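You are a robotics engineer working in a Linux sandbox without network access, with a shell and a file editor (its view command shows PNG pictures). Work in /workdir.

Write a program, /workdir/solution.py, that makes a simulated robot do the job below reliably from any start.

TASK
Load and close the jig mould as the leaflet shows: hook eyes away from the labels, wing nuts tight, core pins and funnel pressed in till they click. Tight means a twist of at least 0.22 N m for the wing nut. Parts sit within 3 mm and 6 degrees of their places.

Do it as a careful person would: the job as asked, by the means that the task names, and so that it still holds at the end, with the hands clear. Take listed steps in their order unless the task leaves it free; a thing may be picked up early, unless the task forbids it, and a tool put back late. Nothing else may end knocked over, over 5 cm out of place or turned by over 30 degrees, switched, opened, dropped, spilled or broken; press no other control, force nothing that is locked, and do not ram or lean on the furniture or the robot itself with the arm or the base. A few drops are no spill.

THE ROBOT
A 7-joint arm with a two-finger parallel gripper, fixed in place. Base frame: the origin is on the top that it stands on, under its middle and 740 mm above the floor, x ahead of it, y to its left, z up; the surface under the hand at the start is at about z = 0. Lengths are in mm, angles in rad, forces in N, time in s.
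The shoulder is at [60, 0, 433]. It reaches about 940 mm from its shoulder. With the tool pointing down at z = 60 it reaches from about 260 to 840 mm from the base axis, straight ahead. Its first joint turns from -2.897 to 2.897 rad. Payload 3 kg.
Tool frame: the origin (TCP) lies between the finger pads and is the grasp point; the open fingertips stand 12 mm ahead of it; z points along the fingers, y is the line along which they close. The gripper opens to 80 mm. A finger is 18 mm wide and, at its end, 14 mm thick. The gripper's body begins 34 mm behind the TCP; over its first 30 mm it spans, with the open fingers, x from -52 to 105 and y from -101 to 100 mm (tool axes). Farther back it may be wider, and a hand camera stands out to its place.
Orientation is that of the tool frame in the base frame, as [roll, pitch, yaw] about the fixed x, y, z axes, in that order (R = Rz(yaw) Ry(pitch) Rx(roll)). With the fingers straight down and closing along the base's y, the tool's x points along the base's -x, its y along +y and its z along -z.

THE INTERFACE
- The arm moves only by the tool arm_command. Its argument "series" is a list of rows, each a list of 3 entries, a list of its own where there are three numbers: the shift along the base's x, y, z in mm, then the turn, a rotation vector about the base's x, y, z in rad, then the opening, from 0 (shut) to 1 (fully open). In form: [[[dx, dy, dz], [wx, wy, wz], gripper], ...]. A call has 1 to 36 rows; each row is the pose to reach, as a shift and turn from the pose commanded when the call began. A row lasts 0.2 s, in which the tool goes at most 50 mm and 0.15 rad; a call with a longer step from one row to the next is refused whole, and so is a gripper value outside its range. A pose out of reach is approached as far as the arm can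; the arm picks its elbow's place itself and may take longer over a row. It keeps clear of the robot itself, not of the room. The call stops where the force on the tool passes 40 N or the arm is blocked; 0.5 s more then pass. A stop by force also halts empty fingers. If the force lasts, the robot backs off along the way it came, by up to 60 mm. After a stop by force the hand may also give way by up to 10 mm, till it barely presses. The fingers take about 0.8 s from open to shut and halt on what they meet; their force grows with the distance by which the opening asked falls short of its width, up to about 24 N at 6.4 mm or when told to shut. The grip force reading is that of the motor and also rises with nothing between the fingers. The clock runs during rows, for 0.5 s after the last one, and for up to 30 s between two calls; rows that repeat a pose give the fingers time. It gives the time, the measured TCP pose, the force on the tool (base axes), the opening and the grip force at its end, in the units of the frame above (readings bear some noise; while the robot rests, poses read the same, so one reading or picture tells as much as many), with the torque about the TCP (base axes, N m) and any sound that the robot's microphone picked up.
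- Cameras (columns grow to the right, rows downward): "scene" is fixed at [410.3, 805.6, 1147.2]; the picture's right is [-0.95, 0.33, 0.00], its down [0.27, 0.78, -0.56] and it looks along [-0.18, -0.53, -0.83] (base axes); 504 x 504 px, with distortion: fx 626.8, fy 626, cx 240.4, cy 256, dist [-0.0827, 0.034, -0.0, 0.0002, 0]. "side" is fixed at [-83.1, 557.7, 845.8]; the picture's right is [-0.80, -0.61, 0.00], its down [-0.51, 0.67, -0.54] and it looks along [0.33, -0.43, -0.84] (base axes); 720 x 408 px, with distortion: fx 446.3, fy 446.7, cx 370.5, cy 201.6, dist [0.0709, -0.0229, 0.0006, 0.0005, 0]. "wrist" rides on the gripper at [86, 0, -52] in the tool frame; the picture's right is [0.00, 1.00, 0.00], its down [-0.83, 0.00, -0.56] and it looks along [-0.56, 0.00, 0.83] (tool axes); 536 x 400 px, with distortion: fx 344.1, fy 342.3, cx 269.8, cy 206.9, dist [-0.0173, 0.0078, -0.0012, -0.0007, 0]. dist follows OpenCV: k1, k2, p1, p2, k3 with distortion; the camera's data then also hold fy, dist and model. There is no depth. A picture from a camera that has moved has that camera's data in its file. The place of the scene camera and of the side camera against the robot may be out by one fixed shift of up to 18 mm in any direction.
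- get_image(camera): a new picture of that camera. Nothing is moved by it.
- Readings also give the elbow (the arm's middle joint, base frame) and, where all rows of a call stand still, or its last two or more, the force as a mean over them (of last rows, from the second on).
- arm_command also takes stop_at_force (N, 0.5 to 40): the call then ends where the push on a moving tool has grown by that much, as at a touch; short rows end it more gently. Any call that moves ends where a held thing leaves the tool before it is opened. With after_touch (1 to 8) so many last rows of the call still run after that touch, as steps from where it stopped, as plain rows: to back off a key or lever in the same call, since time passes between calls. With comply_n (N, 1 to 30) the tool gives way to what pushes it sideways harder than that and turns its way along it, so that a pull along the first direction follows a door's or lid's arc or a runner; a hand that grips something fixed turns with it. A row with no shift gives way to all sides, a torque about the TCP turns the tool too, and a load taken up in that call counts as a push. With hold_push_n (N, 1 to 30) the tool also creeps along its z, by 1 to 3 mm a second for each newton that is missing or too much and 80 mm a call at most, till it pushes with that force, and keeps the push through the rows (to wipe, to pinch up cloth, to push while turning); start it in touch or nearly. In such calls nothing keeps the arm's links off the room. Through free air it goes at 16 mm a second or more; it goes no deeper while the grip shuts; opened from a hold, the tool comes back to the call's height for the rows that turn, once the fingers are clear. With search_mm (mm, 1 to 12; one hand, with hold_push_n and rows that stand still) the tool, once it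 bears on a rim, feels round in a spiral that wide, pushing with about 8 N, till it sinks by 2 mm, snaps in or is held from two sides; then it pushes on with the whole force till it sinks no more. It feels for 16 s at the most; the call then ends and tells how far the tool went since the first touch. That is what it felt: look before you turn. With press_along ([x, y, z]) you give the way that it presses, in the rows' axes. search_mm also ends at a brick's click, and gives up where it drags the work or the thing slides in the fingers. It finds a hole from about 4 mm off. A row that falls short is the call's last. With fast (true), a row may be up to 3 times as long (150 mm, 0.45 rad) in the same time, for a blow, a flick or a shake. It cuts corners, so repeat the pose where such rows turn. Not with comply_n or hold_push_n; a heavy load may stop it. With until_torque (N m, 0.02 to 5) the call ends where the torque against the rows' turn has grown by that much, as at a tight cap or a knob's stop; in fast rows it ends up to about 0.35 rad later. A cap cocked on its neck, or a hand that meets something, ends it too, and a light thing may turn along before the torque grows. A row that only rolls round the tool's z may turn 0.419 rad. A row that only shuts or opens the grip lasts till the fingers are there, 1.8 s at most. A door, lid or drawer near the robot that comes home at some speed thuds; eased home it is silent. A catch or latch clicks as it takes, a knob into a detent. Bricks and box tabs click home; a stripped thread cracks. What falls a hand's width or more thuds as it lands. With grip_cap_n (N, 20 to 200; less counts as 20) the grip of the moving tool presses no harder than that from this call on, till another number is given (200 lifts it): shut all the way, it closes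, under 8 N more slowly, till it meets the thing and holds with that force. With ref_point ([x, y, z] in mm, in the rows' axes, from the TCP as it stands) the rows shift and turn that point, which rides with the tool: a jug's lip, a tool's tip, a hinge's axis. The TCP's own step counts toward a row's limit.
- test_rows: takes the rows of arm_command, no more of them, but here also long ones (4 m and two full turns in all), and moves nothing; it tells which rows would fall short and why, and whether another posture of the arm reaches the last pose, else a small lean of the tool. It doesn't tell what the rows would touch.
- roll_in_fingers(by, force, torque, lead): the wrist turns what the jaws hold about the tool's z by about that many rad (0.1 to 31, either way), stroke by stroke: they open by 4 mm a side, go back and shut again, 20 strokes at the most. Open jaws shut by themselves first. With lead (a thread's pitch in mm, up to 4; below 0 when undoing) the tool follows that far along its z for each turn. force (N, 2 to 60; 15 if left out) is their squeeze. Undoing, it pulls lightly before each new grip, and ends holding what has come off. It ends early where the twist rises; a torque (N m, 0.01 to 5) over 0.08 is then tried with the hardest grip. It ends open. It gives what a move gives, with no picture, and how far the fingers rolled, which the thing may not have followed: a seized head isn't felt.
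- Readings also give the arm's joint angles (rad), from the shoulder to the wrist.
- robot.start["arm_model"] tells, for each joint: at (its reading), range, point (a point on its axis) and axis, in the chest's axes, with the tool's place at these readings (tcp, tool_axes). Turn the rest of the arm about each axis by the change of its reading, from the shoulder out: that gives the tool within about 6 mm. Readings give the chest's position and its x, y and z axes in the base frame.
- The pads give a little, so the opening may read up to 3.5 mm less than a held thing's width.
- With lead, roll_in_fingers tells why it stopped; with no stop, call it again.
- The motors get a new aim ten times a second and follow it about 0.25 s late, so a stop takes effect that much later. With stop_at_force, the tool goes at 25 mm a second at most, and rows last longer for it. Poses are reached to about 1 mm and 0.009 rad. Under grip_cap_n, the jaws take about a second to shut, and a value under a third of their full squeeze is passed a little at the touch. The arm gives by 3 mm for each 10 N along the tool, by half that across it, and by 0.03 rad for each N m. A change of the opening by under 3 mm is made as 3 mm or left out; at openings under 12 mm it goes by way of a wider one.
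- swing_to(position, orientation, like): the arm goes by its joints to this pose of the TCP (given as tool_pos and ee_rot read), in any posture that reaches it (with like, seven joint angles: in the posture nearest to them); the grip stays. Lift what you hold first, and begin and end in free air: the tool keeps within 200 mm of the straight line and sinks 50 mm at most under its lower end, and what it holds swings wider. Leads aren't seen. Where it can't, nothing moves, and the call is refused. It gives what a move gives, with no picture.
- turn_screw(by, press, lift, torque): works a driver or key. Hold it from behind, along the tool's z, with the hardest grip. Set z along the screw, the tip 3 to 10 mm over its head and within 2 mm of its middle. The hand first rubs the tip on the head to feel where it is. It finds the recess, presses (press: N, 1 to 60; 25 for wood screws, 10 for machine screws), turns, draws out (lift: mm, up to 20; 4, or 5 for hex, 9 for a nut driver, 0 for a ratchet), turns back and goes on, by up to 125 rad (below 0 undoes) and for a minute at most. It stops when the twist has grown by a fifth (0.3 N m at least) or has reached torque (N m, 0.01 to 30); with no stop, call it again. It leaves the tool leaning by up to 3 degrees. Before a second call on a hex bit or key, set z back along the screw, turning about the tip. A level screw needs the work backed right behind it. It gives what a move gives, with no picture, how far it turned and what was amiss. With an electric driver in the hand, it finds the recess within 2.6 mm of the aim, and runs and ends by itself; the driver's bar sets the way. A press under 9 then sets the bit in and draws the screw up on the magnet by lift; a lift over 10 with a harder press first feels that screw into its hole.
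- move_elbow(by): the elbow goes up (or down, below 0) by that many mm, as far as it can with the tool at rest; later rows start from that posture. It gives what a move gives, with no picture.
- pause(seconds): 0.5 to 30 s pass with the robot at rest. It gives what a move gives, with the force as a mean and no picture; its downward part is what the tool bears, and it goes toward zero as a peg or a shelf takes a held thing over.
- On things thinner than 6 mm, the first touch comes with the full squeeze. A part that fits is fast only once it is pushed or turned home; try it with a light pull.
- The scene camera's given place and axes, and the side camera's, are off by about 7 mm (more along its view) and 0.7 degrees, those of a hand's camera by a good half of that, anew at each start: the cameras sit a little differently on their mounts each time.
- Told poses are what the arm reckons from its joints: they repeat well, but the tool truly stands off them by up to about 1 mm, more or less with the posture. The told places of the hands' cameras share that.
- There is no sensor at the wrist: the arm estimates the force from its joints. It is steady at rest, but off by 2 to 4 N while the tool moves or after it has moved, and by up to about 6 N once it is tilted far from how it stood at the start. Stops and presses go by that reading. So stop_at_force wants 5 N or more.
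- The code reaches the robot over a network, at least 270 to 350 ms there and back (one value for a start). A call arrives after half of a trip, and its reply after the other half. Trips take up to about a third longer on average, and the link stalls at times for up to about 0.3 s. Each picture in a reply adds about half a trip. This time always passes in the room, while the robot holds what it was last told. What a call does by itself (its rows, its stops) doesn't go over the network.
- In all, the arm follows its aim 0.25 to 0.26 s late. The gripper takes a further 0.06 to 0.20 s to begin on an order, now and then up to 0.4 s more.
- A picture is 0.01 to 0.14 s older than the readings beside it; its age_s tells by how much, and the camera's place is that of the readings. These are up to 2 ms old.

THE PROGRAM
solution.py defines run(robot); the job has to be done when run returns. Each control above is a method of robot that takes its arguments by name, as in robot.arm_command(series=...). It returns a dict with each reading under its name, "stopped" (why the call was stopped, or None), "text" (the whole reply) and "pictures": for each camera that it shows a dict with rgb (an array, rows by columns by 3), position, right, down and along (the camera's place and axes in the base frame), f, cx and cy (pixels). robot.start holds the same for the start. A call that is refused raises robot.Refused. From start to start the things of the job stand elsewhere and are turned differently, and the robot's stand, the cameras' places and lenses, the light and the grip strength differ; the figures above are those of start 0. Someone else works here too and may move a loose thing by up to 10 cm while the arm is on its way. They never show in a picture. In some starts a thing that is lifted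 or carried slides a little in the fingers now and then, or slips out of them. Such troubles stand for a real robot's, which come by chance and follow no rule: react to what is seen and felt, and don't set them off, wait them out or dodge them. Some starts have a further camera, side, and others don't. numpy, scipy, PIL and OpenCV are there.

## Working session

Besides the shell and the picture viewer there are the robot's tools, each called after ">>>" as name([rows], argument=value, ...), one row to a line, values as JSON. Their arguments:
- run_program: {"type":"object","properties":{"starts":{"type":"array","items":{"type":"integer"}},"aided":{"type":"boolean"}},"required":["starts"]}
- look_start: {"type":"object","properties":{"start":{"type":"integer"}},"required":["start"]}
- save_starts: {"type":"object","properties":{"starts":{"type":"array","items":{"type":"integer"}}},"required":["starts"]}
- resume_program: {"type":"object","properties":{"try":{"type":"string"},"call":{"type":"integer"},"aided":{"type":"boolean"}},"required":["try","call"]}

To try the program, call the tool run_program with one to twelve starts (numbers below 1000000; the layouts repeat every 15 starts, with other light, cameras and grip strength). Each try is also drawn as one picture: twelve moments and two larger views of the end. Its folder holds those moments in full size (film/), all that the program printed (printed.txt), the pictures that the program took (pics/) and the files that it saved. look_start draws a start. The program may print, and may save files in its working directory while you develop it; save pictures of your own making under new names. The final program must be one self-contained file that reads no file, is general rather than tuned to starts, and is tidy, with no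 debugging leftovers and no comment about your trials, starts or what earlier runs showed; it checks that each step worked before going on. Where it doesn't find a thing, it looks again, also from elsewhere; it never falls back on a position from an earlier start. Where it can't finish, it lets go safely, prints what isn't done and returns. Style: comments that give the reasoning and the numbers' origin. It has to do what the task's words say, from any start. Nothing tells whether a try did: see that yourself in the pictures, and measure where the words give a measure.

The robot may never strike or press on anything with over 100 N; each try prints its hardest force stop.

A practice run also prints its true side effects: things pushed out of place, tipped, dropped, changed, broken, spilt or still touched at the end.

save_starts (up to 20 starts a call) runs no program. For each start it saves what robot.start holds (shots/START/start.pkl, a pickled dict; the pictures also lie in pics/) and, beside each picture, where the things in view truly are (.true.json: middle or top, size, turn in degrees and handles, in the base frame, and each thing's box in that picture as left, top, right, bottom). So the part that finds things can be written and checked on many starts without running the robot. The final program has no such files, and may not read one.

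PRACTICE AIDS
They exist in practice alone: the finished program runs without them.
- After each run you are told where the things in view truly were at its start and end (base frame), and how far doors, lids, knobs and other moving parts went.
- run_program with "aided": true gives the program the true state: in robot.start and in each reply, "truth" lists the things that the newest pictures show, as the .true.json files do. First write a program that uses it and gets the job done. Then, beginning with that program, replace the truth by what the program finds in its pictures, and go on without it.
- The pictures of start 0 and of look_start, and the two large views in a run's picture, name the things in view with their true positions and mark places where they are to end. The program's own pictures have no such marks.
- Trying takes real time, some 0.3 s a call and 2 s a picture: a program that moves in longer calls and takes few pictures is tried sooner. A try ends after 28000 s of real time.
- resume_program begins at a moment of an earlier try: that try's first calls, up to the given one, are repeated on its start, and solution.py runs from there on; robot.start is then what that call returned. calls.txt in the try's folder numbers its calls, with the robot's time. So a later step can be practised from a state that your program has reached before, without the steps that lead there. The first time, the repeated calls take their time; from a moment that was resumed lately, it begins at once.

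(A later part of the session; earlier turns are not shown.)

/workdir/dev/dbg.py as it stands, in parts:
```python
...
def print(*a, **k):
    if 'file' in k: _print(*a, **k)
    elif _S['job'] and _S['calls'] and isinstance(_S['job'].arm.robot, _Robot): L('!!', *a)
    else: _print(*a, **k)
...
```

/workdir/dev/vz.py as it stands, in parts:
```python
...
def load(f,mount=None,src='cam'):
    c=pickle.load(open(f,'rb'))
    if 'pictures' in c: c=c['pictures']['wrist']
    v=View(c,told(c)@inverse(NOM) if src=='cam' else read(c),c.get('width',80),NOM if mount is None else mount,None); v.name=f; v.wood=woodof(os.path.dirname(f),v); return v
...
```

```bash
cd /workdir; cat src/g_job.py
```

```text
# ----------------------------------------------------------------------------------------------
# The job
# ----------------------------------------------------------------------------------------------

# Heights of the parts' origins once they are seated.
INSERT_Z, HOOK_Z, DOWEL_Z, COVER_Z, TOP_Z, NUT_Z, FUNNEL_Z = 18, 33.6, 14, 36.2, 46.2, 54.2, 67.5
PITCH = 1.25  # of the M8 studs
TRIES = 10  # for each step
PARTS = {"cover": 1, **{tint + " insert": 1 for tint in INSERT_TINTS},
         "funnel": 1, "core pin": 4, "wing nut": 2, "washer": 2, "hook": 4, "dowel": 2}
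# How far a part is still above its seat when it enters its hole; on a stud, when it is past the chamfers.
ENTRY = {INSERT: 8, HOOK: 3.5, DOWEL: 12, COVER: 17, WASHER: 12, NUT: 9.7, PIN: 9, FUNNEL: 12}


class Job:
    def __init__(self, robot):
        self.arm = Arm(robot)
        self.bench = Bench(robot, self.arm)
        self.hands = Hands(self.arm, self.bench)
        self.tints = None
        self.ways = {INSERT: (self.put_insert, self.settle_insert), HOOK: (self.put_hook, self.settle_hook),
                     DOWEL: (self.put_dowel, self.settle_dowel), COVER: (self.put_cover, self.settle_cover),
                     WASHER: (self.put_washer, self.confirm), NUT: (self.put_nut, None),
                     PIN: (self.put_snap, self.settle_snap), FUNNEL: (self.put_snap, self.settle_snap)}

    def survey(self):
        self.arm.grip(80)
        self.bench.survey({name: count - len(self.bench.seated(name)) for name, count in PARTS.items()})

    def read_labels(self):
        """The inserts' tints in the order of the pockets: each goes to the label of its hue."""
        bench = self.bench
        grey = np.array(TINTS["grey"][:2])
        hues = np.zeros((len(POCKETS), 2))
        for view in bench.views:
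            for k, x in enumerate(POCKETS):
                label = dots(x + np.arange(-15, 16, 3), LABEL_Y + np.array([-3.5, 3.5]), 26)
                colour = view.colour(apply(bench.mould.place, label))
                hues[k] += 0 if colour is None else chroma(colour) - bench.wood - grey
        return max(itertools.permutations(INSERT_TINTS),
                   key=lambda order: np.sum(unit(hues) * unit([TINTS[tint][:2] - grey for tint in order])))

    def persist(self, method, *arguments):
        """Do a step. Where it goes wrong: put the load down, look round if something has moved, and begin it again."""
        trouble = None
        for _ in range(TRIES):
            try:
                if trouble:
                    print(f"Trying again: {trouble}.")
                    self.empty_hand()
                if isinstance(trouble, Lost):
                    self.survey()
                return method(*arguments)
            except (Trouble, self.arm.robot.Refused) as error:
                trouble = error
        raise Trouble(trouble)

    def empty_hand(self):
        arm, bench = self.arm, self.bench
        if bench.held:
            arm.grip(0)
            if self.hands.holds():
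                self.hands.put_back()
            else:
                bench.lose(bench.held)
        arm.ease()
        if arm.width > arm.opening + 0.3:
            arm.grip(arm.width + 6)
        arm.rise(CARRY)

    def choose(self, name, seat):
        """A part for the seat and a grip on it, with the hand above it; no grip if it has fallen into the seat."""
        bench, hands = self.bench, self.hands
        for _ in range(7):
            parts = bench.loose(name)
            if not parts:
                raise Lost(f"no {name} is in sight")
            parts = [part for part in parts if part.fallen][:1] or parts  # it may lie in the way
            first = parts[0]
            if first.astray:
                bench.find_again(first, seat)
                if self.lies_in(first, seat):
                    return first, None
            plan = hands.come_over(hands.plans(parts, seat))
            if plan:
                return plan
            if first.shape is HOOK and not first.fallen:
                hands.make_room(bench.loose("rack")[0], parts, seat)
            elif first.shape is INSERT and not first.fallen or not hands.rearrange(first, seat):
                if first.shape not in TOUCHES or first.shape.foot(first.place) > 2 or first.place[2, 2] < 0.95:
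                    break
                hands.make_room(first, [first], seat)
        if first.fallen:
            bench.refute(first)
        raise NoWay(f"no way to the {name}")

    def lies_in(self, thing, seat):
        """Whether a part that was let fall has found its way in, so that a push will do. That is tried twice."""
        off = inverse(self.bench.mould.place @ seat) @ thing.place
        thing.trials += 1
        return (thing.shape is not NUT and thing.trials < 3 and np.hypot(*off[:2, 3]) < 2.8 and off[2, 2] > 0.98
                and off[2, 3] < ENTRY[thing.shape] - 1.5 and (thing.shape in ANY_TURN or abs(yaw_of(off)) < 0.09))

    def install(self, name, seat):
        """Fetch a part, put it in, and settle and check it there."""
        thing, grip = self.choose(name, seat)
        put_in, settle_in = self.ways[thing.shape]
        if grip:
            self.hands.pick(thing, grip)
            self.arm.clicked, thing.trials = False, 0
        try:
            if grip:
                put_in(seat)
            else:
                self.bench.seat(thing, seat)
                self.bench.travel_over(thing)
            if settle_in:
                settle_in(thing)
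        except Trouble:
            if thing.seat is not None:
                self.bench.lose(thing)
            raise
        self.hands.mishaps.clear()

    def sink(self, seat):
        """Lower the load till it bears. If that is on the rim, feel for the way in."""
        arm, hands = self.arm, self.hands
        arm.lower(arm.height - hands.above(seat) - 3, 1.3)
        if hands.above(seat) > ENTRY[self.bench.held.shape] - 1.5:
            arm.press(14, 5, search_mm=3)

    @contextlib.contextmanager
    def touching(self, thing, spot, opening):
        """Rest the fingertips on a spot of a seated part. Yields a function that tells how far it is proud."""
        arm, lead = self.arm, ENTRY[thing.shape] + 4
        top = apply(thing.place, spot) + (0, 0, 12)
        arm.rise(top[2] + lead)
        if arm.grip(opening) > opening + 5:
            raise Trouble(f"the {thing.name} has come up with the fingers")
        over = self.hands.stand_over(top + (0, 0, lead), lead)
        arm.go(at_height(over, arm.height), over, step=15)
        arm.lower(top[2] - 3, step=1.3)
        yield lambda: arm.height - top[2]
        arm.ease()
        arm.rise(arm.height + 25, step=12)

    def push_home(self, thing, spot, opening, force):
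        """Press on a spot of a seated part, unless it stands on the rim. Gives how far it is proud."""
        with self.touching(thing, spot, opening) as proud:
            if proud() < ENTRY[thing.shape] - 1.5:
                self.arm.bear_down(force, 7)
            return proud()

    def inspect(self, thing):
        """Look at a part in the mould. Gives its pose in its seat's frame, or None if it is not there."""
        arm, bench = self.arm, self.bench
        arm.rise(thing.place[2, 3] + thing.shape.top + 45)
        arm.grip(70)
        view = bench.look()
        bench.measure_mould(view)
        twist = 0.2 * bool(KINDS[thing.name].period)
        fits = [view.locate(thing.shape, thing.place, reach, twist, [2, 2, 0.5, 0.01, 0.01, twist / 4], thing)
                for reach in (1, 5)]
        # A wire fits nearly as well one width aside, so a place further off has to fit better.
        place, support = max(fits, key=lambda fit: fit[1] - 0.025 * distance(fit[0], thing.place))
        return inverse(thing.place) @ place if support > 0.4 else None

    def confirm(self, thing):
        """The seats leave a part 2 mm of play at most; the camera's error adds about 1 mm."""
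        off = self.inspect(thing)
        if off is None or np.linalg.norm(off[:3, 3]) > 3.1 or abs(yaw_of(off)) > 0.1:
            raise Trouble(f"the {thing.name} does not lie in its place")
        return off

    def put_insert(self, seat):
        arm, bench = self.arm, self.bench
        self.hands.bring(seat, 13)
        self.sink(seat)
        if self.hands.above(seat) > 6.5:
            raise Trouble("the insert does not go into its pocket")
        arm.press(12, 4)
        self.hands.check_hold(bench.look())
        along = bench.held.place[:3, 1]
        if abs(along[2]) > 0.04:  # one end has met the rim and tipped it between the pads: draw that end off
            arm.press(8, 0, between(arm.place, [shifted(arm.place, *-2.5 * np.sign(along[2]) * along[:2])], 1))
        # The next insert is only 16 mm away, so the fingers open wide only above it; till then a pad may still rub.
        self.hands.let_go(seat, 3.2, 14)

    def settle_insert(self, thing):
        """It sits so tightly that it may stick askew, so both its ends are pressed."""
        for allowed in (0.8, 1.5):
            if max(self.push_home(thing, (0, y, 18), 12, 28) for y in (24, -24)) < allowed:
                break
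        else:
            raise Trouble("the insert does not go down")
        thing.seat = thing.seat @ pose(*self.confirm(thing)[:2, 3])

    def put_hook(self, seat):
        # The fingertips land on the insert's rim, and the hook drops the last 4 mm into its recess.
        self.hands.bring(seat, 9)
        self.arm.lower(self.arm.height - 9)
        self.hands.let_go(seat, 11)

    def settle_hook(self, thing):
        """A hook that is a little off lies on the rim, 2 mm proud, which is better felt than seen.

        The fingertips then draw it towards its recess: once it drops in, they glide on over it.
        """
        arm, ends = self.arm, np.array([(0, 26, 2.6), (0, -21, 2.6)])
        for _ in range(4):
            off, heights = self.inspect(thing), []
            if off is None or np.linalg.norm(off[:3, 3]) > 8 or abs(yaw_of(off)) > 0.25:
                break
            for end in ends:
                with self.touching(thing, end, 0) as proud:
                    arm.press(9, 3)
                    heights.append(proud())
            if np.ptp(heights) < 0.8 and max(heights) < 1.2 and np.linalg.norm(off[:3, 3]) < 2.5:
                return
            end = ends[np.argmax(heights)]
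            back = apply(thing.place, end)[:2] - apply(thing.place @ off, end)[:2]
            with self.touching(thing, end, 0):
                arm.press(9, 3)
                arm.press(9, 0, between(arm.place, [shifted(arm.place, *back + 3 * unit(back))], 1.5))
        self.confirm(thing)

    def put_dowel(self, seat):
        seat = self.hands.bring(seat, 16)
        self.sink(seat)
        self.arm.bear_down(20, 8)
        if self.hands.above(seat) > 9:
            raise Trouble("the dowel does not go into its hole")
        self.hands.let_go(seat, 9)

    def settle_dowel(self, thing):
        if abs(self.push_home(thing, (0, 0, 40), 0, 30)) > 1.5:
            raise Trouble("the dowel does not go down")

    def put_cover(self, seat):
        self.hands.bring(seat, 31)
        self.arm.lower(self.arm.height - 34, force=7)
        self.arm.press(8, 8, comply_n=2)
        if self.hands.above(seat) > 15:
            raise Trouble("the cover does not go over the dowels")
        self.hands.let_go(seat, 16)

    def settle_cover(self, thing):
        if self.push_home(thing, (0, BOSS_Y, 31), 8, 20) > 1.8:
            raise Trouble("the cover does not go down")
        self.confirm(thing)

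    def put_washer(self, seat):
        seat = self.hands.bring(seat, 21)
        self.sink(seat)
        if self.hands.above(seat) > 14:
            raise Trouble("the washer does not go onto its stud")
        self.hands.let_go(seat, 12)

    def put_nut(self, seat):
        arm, bench = self.arm, self.bench
        seat = self.hands.bring(seat, 13)
        self.sink(seat)
        arm.press(10, 4)
        low, _ = self.wrist_range()
        self.twist(max(low, -1.0), 0.1)
        # A nut on its thread cannot be lifted.
        if not arm.lower(arm.height + 7, force=7) or not self.hands.holds():
            raise Trouble("the wing nut does not take the thread")
        bench.seat(bench.held, inverse(bench.mould.place) @ arm.place @ bench.in_hand)
        bench.held = None
        arm.grip(50)

    def put_snap(self, seat):
        arm, hands, thing = self.arm, self.hands, self.bench.held
        entry = ENTRY[thing.shape]
        seat = hands.bring(seat, entry + 4)
        arm.lower(arm.height - entry - 7)
        arm.press(20, 5, search_mm=4)
        arm.press(18, 4)
        if hands.above(seat) > (3 if arm.clicked else entry - 1.5):
            raise Trouble(f"the {thing.name} does not go into its hole")
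        hands.let_go(seat, 12)

    def settle_snap(self, thing):
        """If it has not clicked in the fingers, or was let fall into its hole, the fingertips press it on."""
        for force in (28, 30):
            if not self.arm.clicked or thing.trials:
                proud = self.push_home(thing, (0, 0, thing.shape.top), 12 if thing.shape is FUNNEL else 0, force)
                if self.arm.clicked and abs(proud) < 3:
                    return
        if not self.arm.clicked or thing.trials:
            raise Trouble(f"the {thing.name} did not click home")

    # --- screwing the wing nuts down

    def wrist_range(self):
        """How far the hand can turn on the spot, clockwise (below 0) and the other way."""
        arm, ends = self.arm, []
        obstacles = self.bench.obstacles()[len(STAND):]  # the robot itself is its controller's care
        for way in (-1, 1):
            angle = 0.0
            while abs(angle) < PI:
                path = [spun(arm.place, (angle + 0.1 * way) * k / 4) for k in (1, 2, 3, 4)]
                if gap(moved(path[-1], HAND), obstacles) <= 8 or arm.chain.follow(arm.joints, path)[1][0] >= 0.8:
                    break
                angle += 0.1 * way
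            good, bad = 0.0, angle + 0.1 * way
            while abs(bad - good) > 0.11:
                if arm.reaches([spun(arm.place, angle / 2), spun(arm.place, angle + 0.06 * way)]):
                    good = angle
                else:
                    bad = angle
                angle = (good + bad) / 2
            ends.append(good)
        return ends

    def twist(self, angle, step, **options):
        count = int(np.ceil(abs(angle) / step)) or 1
        return self.arm.command([spun(self.arm.place, angle * k / count) for k in range(1, count + 1)], **options)

    def stroke(self, first_yaw):
        """How far the hand has turned clockwise since it had that yaw."""
        return (first_yaw - yaw_of(self.arm.place) + 0.3) % (2 * PI) - 0.3

    def seat_nut(self, nut, z, yaw):
        mould = self.bench.mould.place
        nut.seat = pose(ENDS[int(nut.seat[0, 3] > 0)], STUD_Y, z - mould[2, 3], yaw - yaw_of(mould))
        nut.place = mould @ nut.seat

    def measure_nut(self, nut):
        """With the open hand round it: the nut's height over its washer; its pose is updated."""
        bench = self.bench
        view = bench.look(without=nut)
        bench.measure_mould(view)
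        down = bench.mould.place @ pose(ENDS[int(nut.seat[0, 3] > 0)], STUD_Y, NUT_Z)
        guesses = []
        for yaw in np.arange(0, PI, 0.1):
            places = np.array([down @ pose(0, 0, z, yaw) for z in np.arange(-1.5, 10, 0.7)])
            edges = view.visible_edges(NUT, places[6])
            scores = view.agreement(edges, places, 1.5) * len(edges)
            guesses.append((scores.max(), places[scores.argmax()]))
        guesses = sorted(guesses, key=lambda guess: -guess[0])[:6]
        fits = [view.fit(NUT, guess, [0.3, 0.3, 2, 0, 0, 0.1]) for _, guess in guesses]
        place, support = max(fits, key=lambda fit: (fit[1] - 0.2) * len(view.visible_edges(NUT, fit[0])))
        if support > 0.3:  # otherwise it is where the last stroke has left it
            self.seat_nut(nut, place[2, 3], yaw_of(place))
        return nut.seat[2, 3] - NUT_Z

    def go_to_nut(self, nut):
        """Stand round the nut with open fingers, at a height that holds its hub all the way down."""
        arm, bench = self.arm, self.bench
        if np.hypot(*(arm.place - nut.place)[:2, 3]) > 5:
            arm.rise(CARRY)
            arm.grip(50)
            for _, _, there in self.hands.seat_options(NUT, pose(*nut.seat[:2, 3], NUT_Z), hand(0, 0, 16, 0)):
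                with contextlib.suppress(NoWay):
                    bench.travel(at_height(there, CARRY), [there])
                    break
            else:
                raise NoWay("no way to the wing nut")
            bench.measure_mould(bench.look())
        over = hand(*nut.place[:2, 3], arm.height, yaw_of(arm.place))
        arm.trim(over)
        if arm.lower(bench.mould.place[2, 3] + NUT_Z + 16, step=4, force=7):
            raise Trouble("the fingers touched something by the wing nut")

    def take_nut(self, nut, low, high, every):
        """Turn the open hand back, square to the wings, and shut it. Gives how far it can then turn on.

        The pads hold the hub `every` half turn and the wings' tips in between.
        """
        arm = self.arm
        now = (low + high) / 2 + wrapped(yaw_of(arm.place) - (low + high) / 2)
        start = min(high, high + 0.3 - (high + 0.3 - yaw_of(nut.place)) % every)  # 0.3 rad off they still square it
        self.twist(start - now, 0.4)
        arm.trim(hand(*nut.place[:2, 3], self.bench.mould.place[2, 3] + NUT_Z + 16, yaw_of(arm.place)))
        if arm.grip(0) < 8:
            raise Trouble("the wing nut is not on its stud")
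        return start - low

    def leave_nut(self, nut, first_yaw):
        """Open the hand after a stroke. Gives the twist that it bore: the reading's error stays while the arm rests."""
        arm = self.arm
        sunk = self.stroke(first_yaw) * PITCH / (2 * PI)
        self.seat_nut(nut, nut.place[2, 3] - sunk, yaw_of(arm.place) + PI / 2 * (arm.width > 26))
        twist = arm.reading["torque"][2]
        arm.grip(50)
        return twist - arm.reading["torque"][2]

    def screw(self, end, tight):
        """Screw the nut on that stud down, till it is tight or only till it is 1.2 mm over its washer."""
        nut = min(self.bench.seated("wing nut"), key=lambda nut: abs(nut.seat[0, 3] - end))
        self.go_to_nut(nut)
        low, high = yaw_of(self.arm.place) + np.array(self.wrist_range())
        if high - low < 1.7:
            raise Trouble("no room to turn the wing nut")
        resisted = False
        for _ in range(20):
            over = self.measure_nut(nut)
            due = (over - (0.2 if tight else 1.2)) * 2 * PI / PITCH
            if due < 1.5 or (resisted and over < 2):
                break
            resisted = self.run_down(nut, due, low, high)
        else:
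            raise Trouble("the wing nut does not go down")
        if tight:
            self.tighten(nut, low, high)

    def run_down(self, nut, due, low, high):
        """Turn the nut by that angle in up to four strokes. Tells whether it began to resist."""
        for _ in range(4):
            angle, first_yaw = min(self.take_nut(nut, low, high, PI / 2), due, 5), yaw_of(self.arm.place)
            resisted = self.twist(-angle, 0.3, until_torque=0.45)
            self.leave_nut(nut, first_yaw)
            due -= angle
            if due < 0.6 or resisted:
                break
        return resisted

    def tighten(self, nut, low, high):
        """Turn till the twist rises, then on in small steps: a stop takes the load off, so it is read between them.

        The twist is read to about 0.08 N m, so 0.45 leaves a wide margin over the 0.22 that are asked.
        At over 1 N m the whole mould would turn on the table.
        """
        arm = self.arm
        for _ in range(12):
            room = self.take_nut(nut, low, high, PI if high - low > 4 else PI / 2)
            first_yaw, slack = yaw_of(arm.place), arm.reading["torque"][2]
            if self.twist(-min(room - 0.3, 3.5), 0.1, until_torque=0.4):
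                while arm.reading["torque"][2] - slack < 0.7 and self.stroke(first_yaw) < room - 0.05:
                    if self.twist(-0.08, 0.08) or "out of reach" in arm.reading["text"]:
                        break
            borne = self.leave_nut(nut, first_yaw)
            if self.measure_nut(nut) < 1.5 and borne > 0.45:
                return
        raise Trouble("the wing nut does not get tight")

    # --- the steps

    def find_parts(self):
        self.survey()
        self.tints = self.read_labels()

    def load_insert(self, pocket):
        self.install(self.tints[pocket] + " insert", pose(POCKETS[pocket], 0, INSERT_Z))

    def load_hook(self, pocket):
        insert = self.bench.seated(self.tints[pocket] + " insert")[0]
        self.install("hook", insert.seat @ pose(-0.3, -3, HOOK_Z - INSERT_Z))

    def check_hook(self, pocket):
        """A part that fell may have knocked a hook out, and the cover will hide that."""
        bench = self.bench
        hooks = [hook for hook in bench.seated("hook") if abs(hook.seat[0, 3] - POCKETS[pocket]) < 10]
        if hooks and any(thing.fallen for thing in bench.seated("hook") + bench.seated("dowel")):
            bench.travel_over(hooks[0])
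            try:
                self.settle_hook(hooks[0])
            except Trouble:
                bench.lose(hooks.pop())
        if not hooks:
            self.load_hook(pocket)

    def put_rack_back(self):
        for rack in self.bench.loose("rack"):
            for _ in range(3):
                if distance(rack.place, rack.home) > 20:
                    self.hands.slide(rack, (rack.home - rack.place)[:2, 3])
            if distance(rack.place, rack.home) > 40:
                raise Trouble("the rack does not go back to its place")

    def draw_mould_out(self):
        """The hand can turn right round a stud only from 230 mm off the arm's axis, so the mould is slid out."""
        bench, mould = self.bench, self.bench.mould
        others = np.vstack([bench.obstacles(mould, *bench.seated()), bench.strangers])
        least, place = min(4, gap(moved(mould.place, BASE.boxes), others) - 0.5), mould.place
        while min(to_polar(place @ pose(x, STUD_Y))[0] for x in ENDS) < 233 and distance(place, mould.place) < 100:
            if gap(moved(place @ pose(y=5), BASE.boxes), others) < least:
                break
            place = place @ pose(y=5)
        self.hands.draw_mould(place[:2, 3], 7)

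    def put_mould_back(self):
        self.hands.draw_mould(self.bench.mould.home[:2, 3], 30)

    def steps(self):
        """The job in the leaflet's order, as (name, method, arguments)."""
        install = self.install
        return [("finding the parts", self.find_parts),
                *[(f"insert {k + 1}", self.load_insert, k) for k in range(4)],
                *[(f"hook {k + 1}", self.load_hook, k) for k in range(4)],
                ("putting the hooks' rack back", self.put_rack_back),
                *[(f"dowel {k + 1}", install, "dowel", pose(x, DOWEL_Y, DOWEL_Z)) for k, x in enumerate(ENDS)],
                *[(f"checking hook {k + 1}", self.check_hook, k) for k in range(4)],
                ("the cover", install, "cover", pose(z=COVER_Z)),
                ("drawing the mould out", self.draw_mould_out),
                *[(f"washer {k + 1}", install, "washer", pose(x, STUD_Y, TOP_Z)) for k, x in enumerate(ENDS)],
                ("wing nut 1", install, "wing nut", pose(ENDS[0], STUD_Y, NUT_Z)),
                # The studs stand outside the inserts that carry the cover, so one tight nut alone would tip it.
                ("running wing nut 1 down", self.screw, ENDS[0], False),
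                ("wing nut 2", install, "wing nut", pose(ENDS[1], STUD_Y, NUT_Z)),
                ("tightening wing nut 2", self.screw, ENDS[1], True),
                ("tightening wing nut 1", self.screw, ENDS[0], True),
                ("checking wing nut 2", self.screw, ENDS[1], True),
                ("putting the mould back", self.put_mould_back),
                *[(f"core pin {k + 1}", install, "core pin", pose(x + PIN_X, PIN_Y, TOP_Z))
                  for k, x in enumerate(POCKETS)],
                ("the funnel", install, "funnel", pose(0, BOSS_Y, FUNNEL_Z)),
                ("clearing the hand", self.bench.climb)]

    def give_up(self):
        """Leave nothing in the hand: if the load cannot go back, it is set down where it is."""
        arm = self.arm
        try:
            self.empty_hand()
            self.bench.climb()
        except (Trouble, arm.robot.Refused):
            if self.hands.holds():
                arm.lower(12)
                arm.grip(arm.width + 10)
                arm.command(between(arm.place, [shifted(arm.place, z=50)], 15))


def run(robot):
    job, undone = Job(robot), []
    steps = job.steps()
    for number, (name, method, *arguments) in enumerate(steps):
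        try:
            job.persist(method, *arguments)
        except Trouble as trouble:
            print(f"Gave up on {name}: {trouble}.")
            if method in (job.put_rack_back, job.draw_mould_out, job.put_mould_back):  # the rest may go without these
                undone.append(name)
                continue
            undone += [step[0] for step in steps[number:]]
            job.give_up()
            break
    print(f"Not done: {', '.join(undone)}." if undone else "The mould is loaded and closed.")
```

```bash
cd /workdir; cat src/d_arm.py; sed -n 60,212p src/b_shapes.py
```

```text
# ----------------------------------------------------------------------------------------------
# The arm
# ----------------------------------------------------------------------------------------------

class Chain:
    """The arm's joints. The controller follows a path with the least joint motion, and so does this."""

    def __init__(self, start):
        model, chest = start["arm_model"], np.array(start["chest position"])
        self.zero = np.array(model["at"])
        self.low, self.high = np.array(model["range"]).T
        self.points, self.axes = np.array(model["point"]) + chest, unit(model["axis"])
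        self.tcp, self.tool = np.array(model["tcp"]) + chest, np.array(model["tool_axes"]).T

    def forward(self, joints):
        """For each posture: the tool's place and axes, the Jacobian (m, rad) and the joints' places."""
        rotation, shift = np.tile(np.eye(3), (len(joints), 1, 1)), np.zeros((len(joints), 3))
        points, axes = [], []
        for point, axis, angle in zip(self.points, self.axes, (joints - self.zero).T):
            points.append(rotation @ point + shift)
            axes.append(rotation @ axis)
            rotation = rotation @ Rotation.from_rotvec(angle[:, None] * axis).as_matrix()
            shift = points[-1] - rotation @ point
        tcp, points, axes = rotation @ self.tcp + shift, np.stack(points, 1), np.stack(axes, 1)
        jacobian = np.concatenate([np.cross(axes, tcp[:, None] - points) / 1000, axes], 2).transpose(0, 2, 1)
        return tcp, rotation @ self.tool, jacobian, points

    def follow(self, joints, path):
        """The postures at the path's end and the worst strain on the way, for each first posture."""
        joints = np.atleast_2d(joints).astype(float)
        worst = np.zeros(len(joints))
        for place in path:
            for _ in range(3):
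                tcp, rotation, jacobian, points = self.forward(joints)
                spin = Rotation.from_matrix(place[:3, :3] @ rotation.transpose(0, 2, 1)).as_rotvec()
                error = np.c_[(place[:3, 3] - tcp) / 1000, spin]
                across = jacobian.transpose(0, 2, 1)
                damped = jacobian @ across + 1e-4 * np.eye(6)
                joints = joints + (across @ np.linalg.solve(damped, error[..., None]))[..., 0]
            worst = np.maximum(worst, self.strain(joints, points) + 9 * (np.abs(error).max(1) > 0.015))
        return joints, worst

    def strain(self, joints, points):
        """0 for an easy posture, 1 and more with a joint at its end or the elbow swung down low."""
        room = np.minimum(joints - self.low, self.high - joints) - 0.03
        wanted = np.array([0.4, 0.3, 0.4, 0.15, 0.3, 0.2, 0.4])
        return np.maximum((1 - room / wanted).clip(0).max(1) ** 2, (620 - points[:, 3, 2]).clip(0) ** 2 / 220 ** 2)

    def alternatives(self, joints, place):
        """Two chains of postures, one each way, that leave the tool where it is."""
        postures = np.array([joints, joints], float)
        way = np.array([[1.0], [-1.0]]) * np.linalg.svd(self.forward(postures[:1])[2])[2][0, -1]
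        chains, alive = ([], []), [True, True]
        limit = max(1, self.follow(joints, [place])[1][0])
        for _ in range(40):
            free = np.linalg.svd(self.forward(postures)[2])[2][:, -1]
            way = free * np.sign((free * way).sum(1, keepdims=True))
            postures, strain = self.follow(postures + 0.15 * way, [place])
            for side in (0, 1):
                alive[side] = alive[side] and strain[side] < limit
                if alive[side]:
                    chains[side].append(postures[side])
        return chains


class Arm:
    """Moves the tool. Every move counts from where the tool is measured to be."""

    def __init__(self, robot):
        self.robot, self.chain, self.reading = robot, Chain(robot.start), robot.start
        self.opening = min(80.0, self.width)
        self.clicked = False  # whether the microphone has heard something snap in
        self.error = np.zeros(3)  # of the told place, up to 1 mm; the latest picture's data tell it
        self.at_ease = self.place, self.joints  # as it stands at the start, no joint is near its end

    @property
    def place(self):
        result = pose(*self.reading["tool_pos"] + self.error)
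        result[:3, :3] = Rotation.from_euler("xyz", self.reading["ee_rot"]).as_matrix()
        return result

    @property
    def height(self):
        return self.place[2, 3]

    @property
    def width(self):
        return self.reading["width"]

    @property
    def joints(self):
        return np.array(self.reading["joint angles"])

    @property
    def dropped(self):
        """Whether the last call ended because the load slipped out."""
        return "left the tool" in self.reading["text"]

    def rows(self, poses):
        rows, start, last = [], self.place, np.zeros(3)
        for place in poses:
            spin = turn_between(start, place)
            last = min((spin, spin - 2 * PI * unit(spin)), key=lambda v: np.linalg.norm(v - last))
            shift = place[:3, 3] - start[:3, 3]
            shift = np.round(shift) if place is poses[-1] else shift  # the arm moves in whole millimetres
            rows.append([shift.tolist(), last.tolist(), self.opening / 80])
        return rows

    def command(self, poses, **options):
        """One call with a row for each pose. Tells whether it was stopped."""
        self.reading = self.robot.arm_command(series=self.rows(poses), **options)
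        self.clicked |= any(sound in self.reading["text"].partition("heard")[2] for sound in ("snap", "click"))
        return bool(self.reading["stopped"])

    def reaches(self, path):
        """Ask the robot whether it can follow the path from where it stands."""
        poses = between(self.place, path, 45)
        stride = len(poses) // 36 + 1
        reply = self.robot.test_rows(series=self.rows(poses[::-stride][::-1]))
        return "would fall short" not in reply["text"]

    def go(self, *path, step=40):
        """Move through free air, step mm in each row of 0.2 s."""
        poses = between(self.place, path, step)
        for first in range(0, len(poses), 22):  # 22 rows stay under half a turn
            part = poses[first:first + 22]
            stopped = self.command(part)
            if not stopped and distance(self.place, part[-1]) > 2:  # the arm had been sprung by a push
                stopped = self.command(between(self.place, part[-1:], step)[:22])
            if stopped:
                raise Trouble("the arm " + self.reading["stopped"].partition(";")[0])
            if distance(self.place, part[-1]) > 4:
                raise FellShort("the arm did not get there")

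    def rise(self, z, step=20):
        """Go straight up; where the reach ends, go on aslant towards the middle of the arm's range."""
        if self.height < z - 1:
            try:
                self.go(at_height(self.place, z), step=step)
            except FellShort:
                radius, azimuth = to_polar(self.place)[:2]
                aside = 45 * np.sign(450 - radius) * np.array([np.cos(azimuth), np.sin(azimuth)])
                self.go(shifted(at_height(self.place, z), *aside), step=step)
            except Trouble:  # a jolt in leaving a part: it counts only if a slow move is stopped too
                if self.dropped or self.lower(min(z, self.height + 10), force=12):
                    raise
                self.go(at_height(self.place, z), step=step)

    def trim(self, goal):
        """Correct the pose, unless it is within half of the arm's steps of 1 mm and 0.0087 rad."""
        spin = np.round(0.95 * turn_between(self.place, goal) / 0.0087) * 0.0087
        if not spin.any() and np.abs(goal - self.place)[:3, 3].max() < 0.56:
            return False
        trimmed = turn(spin) @ self.place
        trimmed[:3, 3] = goal[:3, 3]
        self.go(trimmed, step=10)
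        return True

    def feel(self, goal, step=1.6, force=6):
        """Go straight to the goal unless something is touched, and tell whether it was.

        A touch on something rigid peaks at about 14 N for each mm of the row's length.
        """
        poses = between(self.place, [goal], step)
        return any(self.command(poses[first:first + 36], stop_at_force=force) for first in range(0, len(poses), 36))

    def lower(self, z, step=1.6, force=6):
        return self.feel(at_height(self.place, z), step, force)

    def press(self, force, rows, path=(), **options):
        """Push downwards with that force for so many rows, then along the path."""
        self.command([self.place] * rows + list(path), hold_push_n=force, press_along=[0, 0, -1], **options)

    def bear_down(self, force, rows):
        """Build the push up by 6 N at a time.

        The hand creeps the faster the more force is missing, and so strikes hard where a tight part gives way.
        """
        for stage in np.arange(force, 9, -6)[::-1]:
            self.press(float(stage), rows if stage == force else 2)
            if self.reading["stopped"]:
                return

    def ease(self):
        """Take the push off slowly, so that nothing springs: the arm gives 0.3 mm for each newton."""
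        if self.reading["force"][2] > 5:
            self.command(between(self.place, [shifted(self.place, z=0.3 * (self.reading["force"][2] - 2))], 2))

    def grip(self, opening):
        self.opening = float(np.clip(opening, 0, 80))
        self.command([self.place])
        return self.width

    def swing(self, postures):
        """Go through other postures at the same tool pose, in steps that keep the tool within 5 mm."""
        position, angles = list(self.reading["tool_pos"]), list(self.reading["ee_rot"])
        for posture in postures[::-5][::-1]:
            try:
                self.reading = self.robot.swing_to(position=position, orientation=angles, like=posture.tolist())
            except self.robot.Refused:
                return
            if self.dropped:
                raise Trouble("the load has slipped out")

    def relax(self):
        """With a joint at its end, take an easier posture at the same tool pose."""
        def strain(postures):
            return self.chain.follow(postures, [self.place])[1][0]

        if strain(self.joints) > 0.85:
            swings = [chain[:k + 1] for chain in self.chain.alternatives(self.joints, self.place)
                      for k in range(len(chain))]
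            self.swing(min(swings, key=lambda swing: strain(swing[-1]) + 0.02 * len(swing), default=[]))

    def routes(self, start, joints, goal, then, clear):
        """Ways from start to goal after which the poses `then` are in reach, the easiest first.

        Each is (cost, first leg, change of posture, second leg, last posture). Close to its column the
        arm must hold its wrist outwards, far away inwards; about 350 mm out the forearm is upright and
        either is possible, so the posture is changed there, or further in if the wrist cannot come so far.
        """
        here, there = to_polar(start), to_polar(goal)
        rest = between(goal, then, 40)
        found = []

        def leg(a, b):
            """Close to the column the hand has no room to turn: it then goes straight out and straight in."""
            corners = [a, *(np.r_[max(end[0], 280), end[1:]] for end in (a, b)), b]
            ways = arc(a, b), [place for ends in zip(corners, corners[1:]) for place in arc(*ends)]
            return next((way for way in ways if clear(way)), None)

        for way in (0, 1):
            change = wrapped(there[3] - here[3])
            there[3] = here[3] + change - way * 2 * PI * np.sign(change)
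            effort = 0.05 * abs(there[3] - here[3])
            direct = leg(here, there)
            if direct:
                end, strain = self.chain.follow(joints, direct + rest)
                found.append((strain[0] + effort, strain[0], direct, [], [], end[0]))
                if found[-1][0] < 0.3:
                    break
            for radius in (350, 270, 220):
                middle = np.r_[radius, (here + there)[1:4] / 2, 0, 0]
                first, second = leg(here, middle), leg(middle, there)
                if not first or not second:
                    continue
                halfway, first_strain = self.chain.follow(joints, first)
                if first_strain[0] >= 1:
                    continue
                chains = self.chain.alternatives(halfway[0], first[-1])
                swings = [[]] + [chain[:k + 1] for chain in chains for k in range(1, len(chain), 2)]
                ends, strains = self.chain.follow([(swing or halfway)[-1] for swing in swings], second + rest)
                for swing, end, strain in zip(swings, ends, np.maximum(strains, first_strain[0])):
                    found.append((strain + effort + 0.15 + 0.01 * len(swing), strain, first, swing, second, end))
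        # The last joint's range is lopsided: with the fifth wound the other way, little of it is left.
        found.sort(key=lambda route: route[0] + 0.2 * max(0, route[-1][4] - 0.5))
        return [route[:1] + route[2:] for route in found if route[1] < 1]

    def change_posture(self, goal, then, clear):
        """Take a posture, here or near by, from which a route leads to the goal. Tells whether there was one."""
        chains = self.chain.alternatives(self.joints, self.place)
        for swing in [chain[:len(chain) * share // 4] for share in (1, 2, 3) for chain in chains if len(chain) > 3]:
            if self.routes(self.place, swing[-1], goal, then, clear):
                self.swing(swing)
                return True
        _, azimuth, z = to_polar(self.place)[:3]
        if self.routes(*self.at_ease, goal, then, lambda path: True):
            for radius, yaw in ((250, PI), (300, PI / 2), (300, -PI / 2), (400, 0)):
                station = from_polar([radius, azimuth, z, azimuth + yaw, 0, 0])
                for _, first, swing, second, end in self.routes(self.place, self.joints, station, [], clear)[:2]:
                    if self.routes(station, end, goal, then, clear) and self.reaches(first):
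                        self.go(*first)
                        self.swing(swing)
                        self.go(*second)
                        return True
        return False

    def travel(self, goal, then, clear, step=40):
        """Take the easiest route that the robot itself finds in reach; plan anew if it ends in a poor posture."""
        changed = False
        for _ in range(4):
            self.relax()
            routes = self.routes(self.place, self.joints, goal, then, clear)[:6]
            route = next((route for route in routes
                          if self.reaches(route[1] + ([] if route[2] else route[3] + list(then)))), None)
            if route is None:
                if changed or not clear([goal]) or not self.change_posture(goal, then, clear):
                    break
                changed = True
                continue
            _, first, swing, second, _ = route
            try:
                self.go(*first, step=step)
                self.swing(swing)
                if not swing or self.reaches(second + list(then)):
                    self.go(*second, step=step)
                    if not then or self.reaches(then):
                        return
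            except FellShort:
                continue
        raise NoWay("no way to that pose")


                for angle in np.arctan2(eye[1] - y, eye[0] - x) + np.arccos(radius / away) * np.array([-1, 1]):
                    side = x + radius * np.cos(angle), y + radius * np.sin(angle)
                    edges.append(line((*side, z0 + 1.5), (*side, z1 - 1.5), 2.5))
        if self.wire is not None:
            aside = WIRE_RADIUS * unit(np.cross(self.wire[:, 3:], eye - self.wire[:, :3]))
            edges += [self.wire + np.c_[side * aside, 0 * aside] for side in (-1, 1)]
        return np.vstack(edges)

    def hides(self, points, eye, margin):
        """Which points lie behind the thing, grown by the margin, as seen from the eye."""
        ray = eye - points
        ray[np.abs(ray) < 1e-6] = 1e-6
        hidden = np.zeros(len(points), bool)
        for block in self.blocks:
            a, b = (block[::2] - margin - points) / ray, (block[1::2] + margin - points) / ray
            hidden |= np.minimum(a, b).max(1).clip(0) < np.maximum(a, b).min(1).clip(None, 1)
        for x, y, radius, z0, z1 in self.rounds:
            a, b = (z0 - margin - points[:, 2]) / ray[:, 2], (z1 + margin - points[:, 2]) / ray[:, 2]
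            first, last = np.minimum(a, b).clip(0), np.maximum(a, b).clip(None, 1)
            nearest = (((x, y) - points[:, :2]) * ray[:, :2]).sum(1) / (ray[:, :2] ** 2).sum(1)
            closest = points[:, :2] + np.clip(nearest, first, last)[:, None] * ray[:, :2]
            hidden |= (first < last) & (np.linalg.norm(closest - (x, y), axis=1) < radius + margin)
        return hidden


POCKETS = (-72.0, -24.0, 24.0, 72.0)
ENDS = (-113.0, 113.0)  # x of the studs and of the dowels
STUD_Y, DOWEL_Y, LABEL_Y, BOSS_Y = -20.0, 24.0, -45.0, -10.0
PIN_X, PIN_Y = -5.0, 23.2  # a core pin's hole, from the middle of its pocket
WIRE_RADIUS = 1.0

BASE = Shape([rectangle(-130, 130, -52, 52, 26, 6)]
             + [rectangle(x - 16.65, x + 16.65, -36.6, 36.6, 26, 8) for x in POCKETS]
             + [rectangle(x - 17.9, x + 17.9, -50.5, -39.3, 26, 7) for x in POCKETS]
             + [circle(x, DOWEL_Y, 26, 6.25) for x in ENDS],
             [(-130, 130, -52, 52, 0, 26)], [(x, STUD_Y, 3.9, 26, 63) for x in ENDS])
INSERT = Shape([outline([(side * x, y) for x, y in corners], 18, 3) for side in (-1, 1) for corners in
                ([(0, -36), (16, -36), (16, -3), (11.7, -3), (11.7, -31.8), (0, -31.8)],
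                 [(0, 36), (16, 36), (16, 15), (11.7, 15), (11.7, 29.2), (0, 29.2)])]
               + [circle(0, -20, 18, 5.7), rectangle(-16, 16, -36, 36, 0, 3.5)]
               + [line((x, y, 0), (x, y, 18), 2) for x in (-16, 16) for y in (-36, 36)],
               [(-16, 16, -36, 36, 0, 15), (-16, 16, -36, -31.8, 0, 18), (-16, 16, 29.2, 36, 0, 18)],
               bounds=boxes((-16, 16, -36, -3, 0, 18), (-16, 16, 15, 36, 0, 18), (-16, 16, -36, 36, 0, 9)))
HOOK = Shape(wire=np.vstack([line((-9, 26, 1.1), (-9, -16.5, 1.1), 2.5), circle(0, -16.5, 1.1, 9, 12, PI, 2 * PI),
                             line((9, -16.5, 1.1), (8.4, -10, 1.1), 2.5), line((-8, 27, 1.1), (2, 27, 1.1), 1.2),
                             circle(5.9, 27, 1.1, 2.9, 10, -2.4, 2.4)]), bounds=boxes((-10, 10, -26.5, 30.5, 0, 2.2)))
DOWEL = Shape([circle(0, 0, 40, 4.5), circle(0, 0, 38.5, 6), circle(0, 0, 1.3, 6, 24)], rounds=[(0, 0, 6, 1.3, 38.5)],
              bounds=boxes((-6, 6, -6, 6, 0, 40)))
COVER = Shape([rectangle(-130, 130, -38, 38, z, 5) for z in (0, 10)]
              + [circle(0, BOSS_Y, 31, 16, 20), circle(0, BOSS_Y, 31, 6.2, 10), circle(0, BOSS_Y, 10, 16, 20)]
              + [circle(x, y, 10, r) for x in ENDS for y, r in ((DOWEL_Y, 6.26), (STUD_Y, 4.67))]
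              + [circle(x + PIN_X, PIN_Y, 10, 1.95, 8) for x in POCKETS],
              [(-130, 130, -38, 38, 0, 10)], [(0, BOSS_Y, 16, 10, 31)])
WASHER = Shape([circle(0, 0, 8, 10.35, 28), circle(0, 0, 8, 5.3, 20), circle(0, 0, 0.5, 11, 28)],
               rounds=[(0, 0, 11, 0, 7.5)])
WING = [(8, 1.7), (11.7, 2), (18.9, 10), (18.9, 18), (16, 21), (10.8, 20.5), (7, 11)]  # its outline, as (x, z)
NUT = Shape([circle(0, 0, 11, 7.3, 28), circle(0, 0, 11, 5.2, 20), circle(0, 0, 0.5, 8, 28)]
            + [line((side * x0, y, z0), (side * x1, y, z1), 3) for side in (-1, 1) for y in (-2, 2)
               for (x0, z0), (x1, z1) in zip(WING, WING[1:])]
            + [line((side * x, -1.5, z), (side * x, 1.5, z), 1.5) for side in (-1, 1) for x, z in WING[1:-1]],
            [(*sorted((side * x0, side * x1)), -2, 2, z0, z1) for side in (-1, 1) for x0, x1, z0, z1 in
             ((7, 12, 2, 12), (10, 19, 10, 18), (11, 16, 6.5, 20.6))],
            [(0, 0, 8, 0, 10.5)], bounds=boxes((-19, 19, -2, 2, 0, 21), (-8, 8, -8, 8, 0, 11)))
# The origins of the pin and of the funnel are under their heads, where their stems begin.
PIN = Shape([circle(0, 0, 15, 6.3, 24), circle(0, 0, 14.3, 7, 24), circle(0, 0, 0.3, 7, 24), circle(0, 0, -9, 1.8, 8)],
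            rounds=[(0, 0, 7, 0, 14.3), (0, 0, 2, -9, 0)])
FUNNEL = Shape([circle(0, 0, 20, 15, 28), circle(0, 0, 20, 12.35, 24), circle(0, 0, 0.3, 15, 28)],
               rounds=[(0, 0, 15, 0, 19.5), (0, 0, 6, -9.5, 0)])
RACK = Shape([rectangle(-88, 88, -30, -8, 18, 6), rectangle(-88, 88, 21, 34, 18, 6)],
             bounds=boxes((-88, 88, -30, -8, 0, 18), (-88, 88, 21, 34, 0, 18), (-88, 88, -30, 34, 0, 6)))
# A little less than the block that the pins, the dowels and the funnel wait in.
HOLDER = Shape(blocks=[(-94, 94, -50, 50, 0, 15)])
IN_HOLES = (DOWEL, PIN, FUNNEL)
SLOPE = np.array([0, np.sin(PI / 6), np.cos(PI / 6)])  # the leaflet leans back by 30 degrees
LEAFLET = Shape([line((-208, 0, 1), (208, 0, 1), 8)]
                + [line((x, 0, 1), (x, 0, 1) + 150 * SLOPE, 5) for x in (-208, 208)],
                bounds=np.array([[153 * SLOPE, (212, 0, 0), 155 * SLOPE, np.cross((2, 0, 0), SLOPE)],
                                 *boxes(*[(-212, 212, y, 180, 0, 1.7 * y) for y in (30, 60, 90, 120)])]))


def fingers(opening):
    """The fingers in the tool's frame. The edges are those of their faces towards the camera."""
    edges, blocks = [], []
    for side in (-1, 1):
        y = side * opening / 2
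        edges += [line((8.75, y + side * out, 7), (8.75, y + side * out, -6), 1.3) for out in (9.4, 14.25)]
        edges.append(line((8.75, y + side * 2, 9.3), (8.75, y + side * 9, 9.3), 0.7))
        blocks += [(-9, 9, *sorted((y, y + side * 14.5)), -8, 10),
                   (-10.5, 10.5, *sorted((y + side * 4, y + side * 27)), -34, -6)]
    return Shape(edges, blocks)


class Kind:
    """A sort of thing, and how to know it by its colours.

    It waits at `height`, looks the same after a turn of `period` (0 if it is round) and is sought on
    a lattice of `step`. `rings` and `patches` are (tint, points); the rings lie round one upright, so
    they can be checked before the thing's turn is known.
    """

    def __init__(self, name, shape, height, period, step, rings, patches=()):
        self.name, self.shape, self.height, self.period, self.step = name, shape, height, period, step
        self.rings, self.patches, self.pivot = list(rings), list(patches), rings[0][1].mean(0) * (1, 1, 0)
        self.radius = np.linalg.norm(shape.contours(np.array([0, 0, 1e3]))[:, :2] - self.pivot[:2], axis=1).max()


INSERT_TINTS = ("red", "blue", "yellow", "green")
KINDS = {kind.name: kind for kind in [
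    Kind("mould base", BASE, 0, 2 * PI, 7, [("grey", ring(4, 26))],
         [("grey", dots((-122, 122), (-44, 0, 44), 26)), ("grey", dots((-72, -24, 24, 72), (44,), 26)),
          ("not grey", dots([x + aside for x in POCKETS for aside in (-13, 13)], (LABEL_Y,), 26)),
          ("grey", dots((-48, 0, 48), (LABEL_Y,), 26))]),
    Kind("cover", COVER, 0, 2 * PI, 4, [("dark", ring(11, 31, y=BOSS_Y)), ("grey", ring(11, 31, y=BOSS_Y)),
                                        ("not dark", ring(50, 10, y=BOSS_Y))],
         [("grey", dots((-123, -70, 70, 123), (-32, 0, 32), 10)), ("not grey", dots((-142, 142), (-25, 0, 25), 0))]),
    *[Kind(tint + " insert", INSERT, 0, 2 * PI, 2, [("grey", ring(2, 18, y=-20, count=4)), (tint, ring(11, 18, y=-20))],
           [(tint, dots((-12, 12), (0, 16, 32), 18))]) for tint in INSERT_TINTS],
    Kind("hook", HOOK, 18.3, 2 * PI, 1.3, [("thin", dots((0,), (-25.5,), 1.1)), ("wood", ring(16, 1.1, y=-25.5))],
         [("thin", HOOK.wire[17:29:2, :3]), ("thin", dots((-5, 0, 3, 8), (27,), 1.1)),
          ("thin", dots((-9,), (-14, -10, 4, 14, 22, 25), 1.1)),
          ("not thin", dots((-13.5, -4.5), (-15, 5, 14, 22), 1.1))]),
    Kind("dowel", DOWEL, 7, 0, 1.5, [("grey", ring(2.5, 40)), ("wood", ring(16, 40, count=12))]),
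    Kind("washer", WASHER, 0, 0, 1.5, [("yellow", ring(7.7, 8, count=12)), ("wood", ring(19, 4, count=12))]),
    Kind("wing nut", NUT, 0, PI, 1.5, [("not wood", ring(6, 11, count=12)), ("wood", ring(27, 10, count=12))],
         [("steel", np.vstack([ring(6, 11), dots((-15, -13, 13, 15), (0,), 19)]))]),
    Kind("core pin", PIN, 18, 0, 1.5,
         [("grey", ring(4.5, 15)), ("white", ring(4.5, 15)), ("wood", ring(19, 10, count=12))]),
    Kind("funnel", FUNNEL, 18, 0, 2, [("orange", ring(12, 20, count=12)), ("not orange", ring(25, 18, count=12))]),
    Kind("leaflet", LEAFLET, 0, 2 * PI, 8, [("grey", dots((0,), (4,), 7))],
         [("wood", dots((-200, -160, 160, 200), (-8,), 0)), ("grey", dots((-199, -100, 100, 199), (4,), 7)),
          ("grey", np.vstack([dots((-199, -100, 0, 100, 199), (up / 2,), up * 0.87) for up in (50, 100)])),
          ("not grey", np.vstack([dots((-220, 220), (0,), 0), dots((-220, 220), (15,), 26)]))]),
]}


# How a part may come to rest after a fall, as (its pose, the turn after which that looks the same).
ON_SIDE, ON_END, ON_HEAD = turn([0, PI / 2, 0]), turn([PI / 2, 0, 0]), turn([0, PI, 0])
UPRIGHT, ROUND = (np.eye(4), 2 * PI), (np.eye(4), 0)
# For each part: the tint that sets it off from the table, and its ways to rest.
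FALLEN = {
    **{tint + " insert": (tint, [UPRIGHT, (ON_HEAD, PI),
                                 *[(rest, 2 * PI) for rest in (ON_SIDE, ON_SIDE.T, ON_END, ON_END.T)]])
       for tint in INSERT_TINTS},
    "hook": ("thin", [UPRIGHT, (ON_HEAD, 2 * PI)]),
    "dowel": ("pale", [ROUND, (ON_SIDE, PI)]),
    "cover": ("grey", [UPRIGHT]),
    "washer": ("yellow", [ROUND, (ON_SIDE, PI)]),
    "wing nut": ("pale", [(np.eye(4), PI), (ON_END, 2 * PI)]),
    "core pin": ("pale", [ROUND, (ON_SIDE, 2 * PI), (ON_HEAD, 0)]),
    "funnel": ("orange", [ROUND, (ON_SIDE, 2 * PI), (ON_HEAD, 0)]),
}
```

```bash
cd /workdir; ls shots | head -50 | tr '\n' ' '; python3 - <<'E'
import json,glob,numpy as np
for s in sorted(glob.glob('shots/*'),key=lambda s:int(s.split('/')[1]))[:16]:
    T={}
    for f in glob.glob(s+'/pics/*.true.json'):
        j=json.load(open(f))
        j=j if isinstance(j,list) else j.get('things',j)
        for t in j: T[t['name']]=t
    if s.endswith('/0'): print(json.dumps(list(T.values())[0])); print(list(T))
    def P(k): return np.array([ (t.get('middle') or t.get('top') or t.get('at'))[:2] for n,t in T.items() if k in n and 'holder' not in n and 'block' not in n],float)
    try:
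        p,d,f=P('pin'),P('dowel'),P('funnel')
        m=p.mean(0); al,ac=np.linalg.svd(p-m)[2]
        al=al*np.sign((f[0]-m)@al); ac=ac*np.sign((f[0]-m)@ac)
        print(s,len(p),[np.round([(x-m)@al,(x-m)@ac],1).tolist() for x in [*p,*d,*f]], np.sign(np.cross(al,ac)))
    except Exception as e: print(s,e)
E
```

```text
0 1 10 11 12 13 14 15 2 3 4 5 6 7 8 9 {"name": "mould base", "centre": [245.0, 65.0, 32.0], "size": [260.0, 104.0, 63.0], "yaw": -90.0, "tilt": 0, "foot_top_z": [0.0, 63.0], "box": [161, 216, 243, 334]}
['mould base', 'cavity insert', 'heavy jig hook', 'dowel pin', 'mould cover', 'thick washer', 'wing nut']
shots/0 'NoneType' object is not subscriptable
shots/1 'NoneType' object is not subscriptable
shots/2 'NoneType' object is not subscriptable
shots/3 'NoneType' object is not subscriptable
shots/4 'NoneType' object is not subscriptable
shots/5 'NoneType' object is not subscriptable
shots/6 'NoneType' object is not subscriptable
shots/7 'NoneType' object is not subscriptable
shots/8 'NoneType' object is not subscriptable
shots/9 'NoneType' object is not subscriptable
shots/10 'NoneType' object is not subscriptable
shots/11 'NoneType' object is not subscriptable
shots/12 'NoneType' object is not subscriptable
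shots/13 'NoneType' object is not subscriptable
shots/14 'NoneType' object is not subscriptable
shots/15 'NoneType' object is not subscriptable
```

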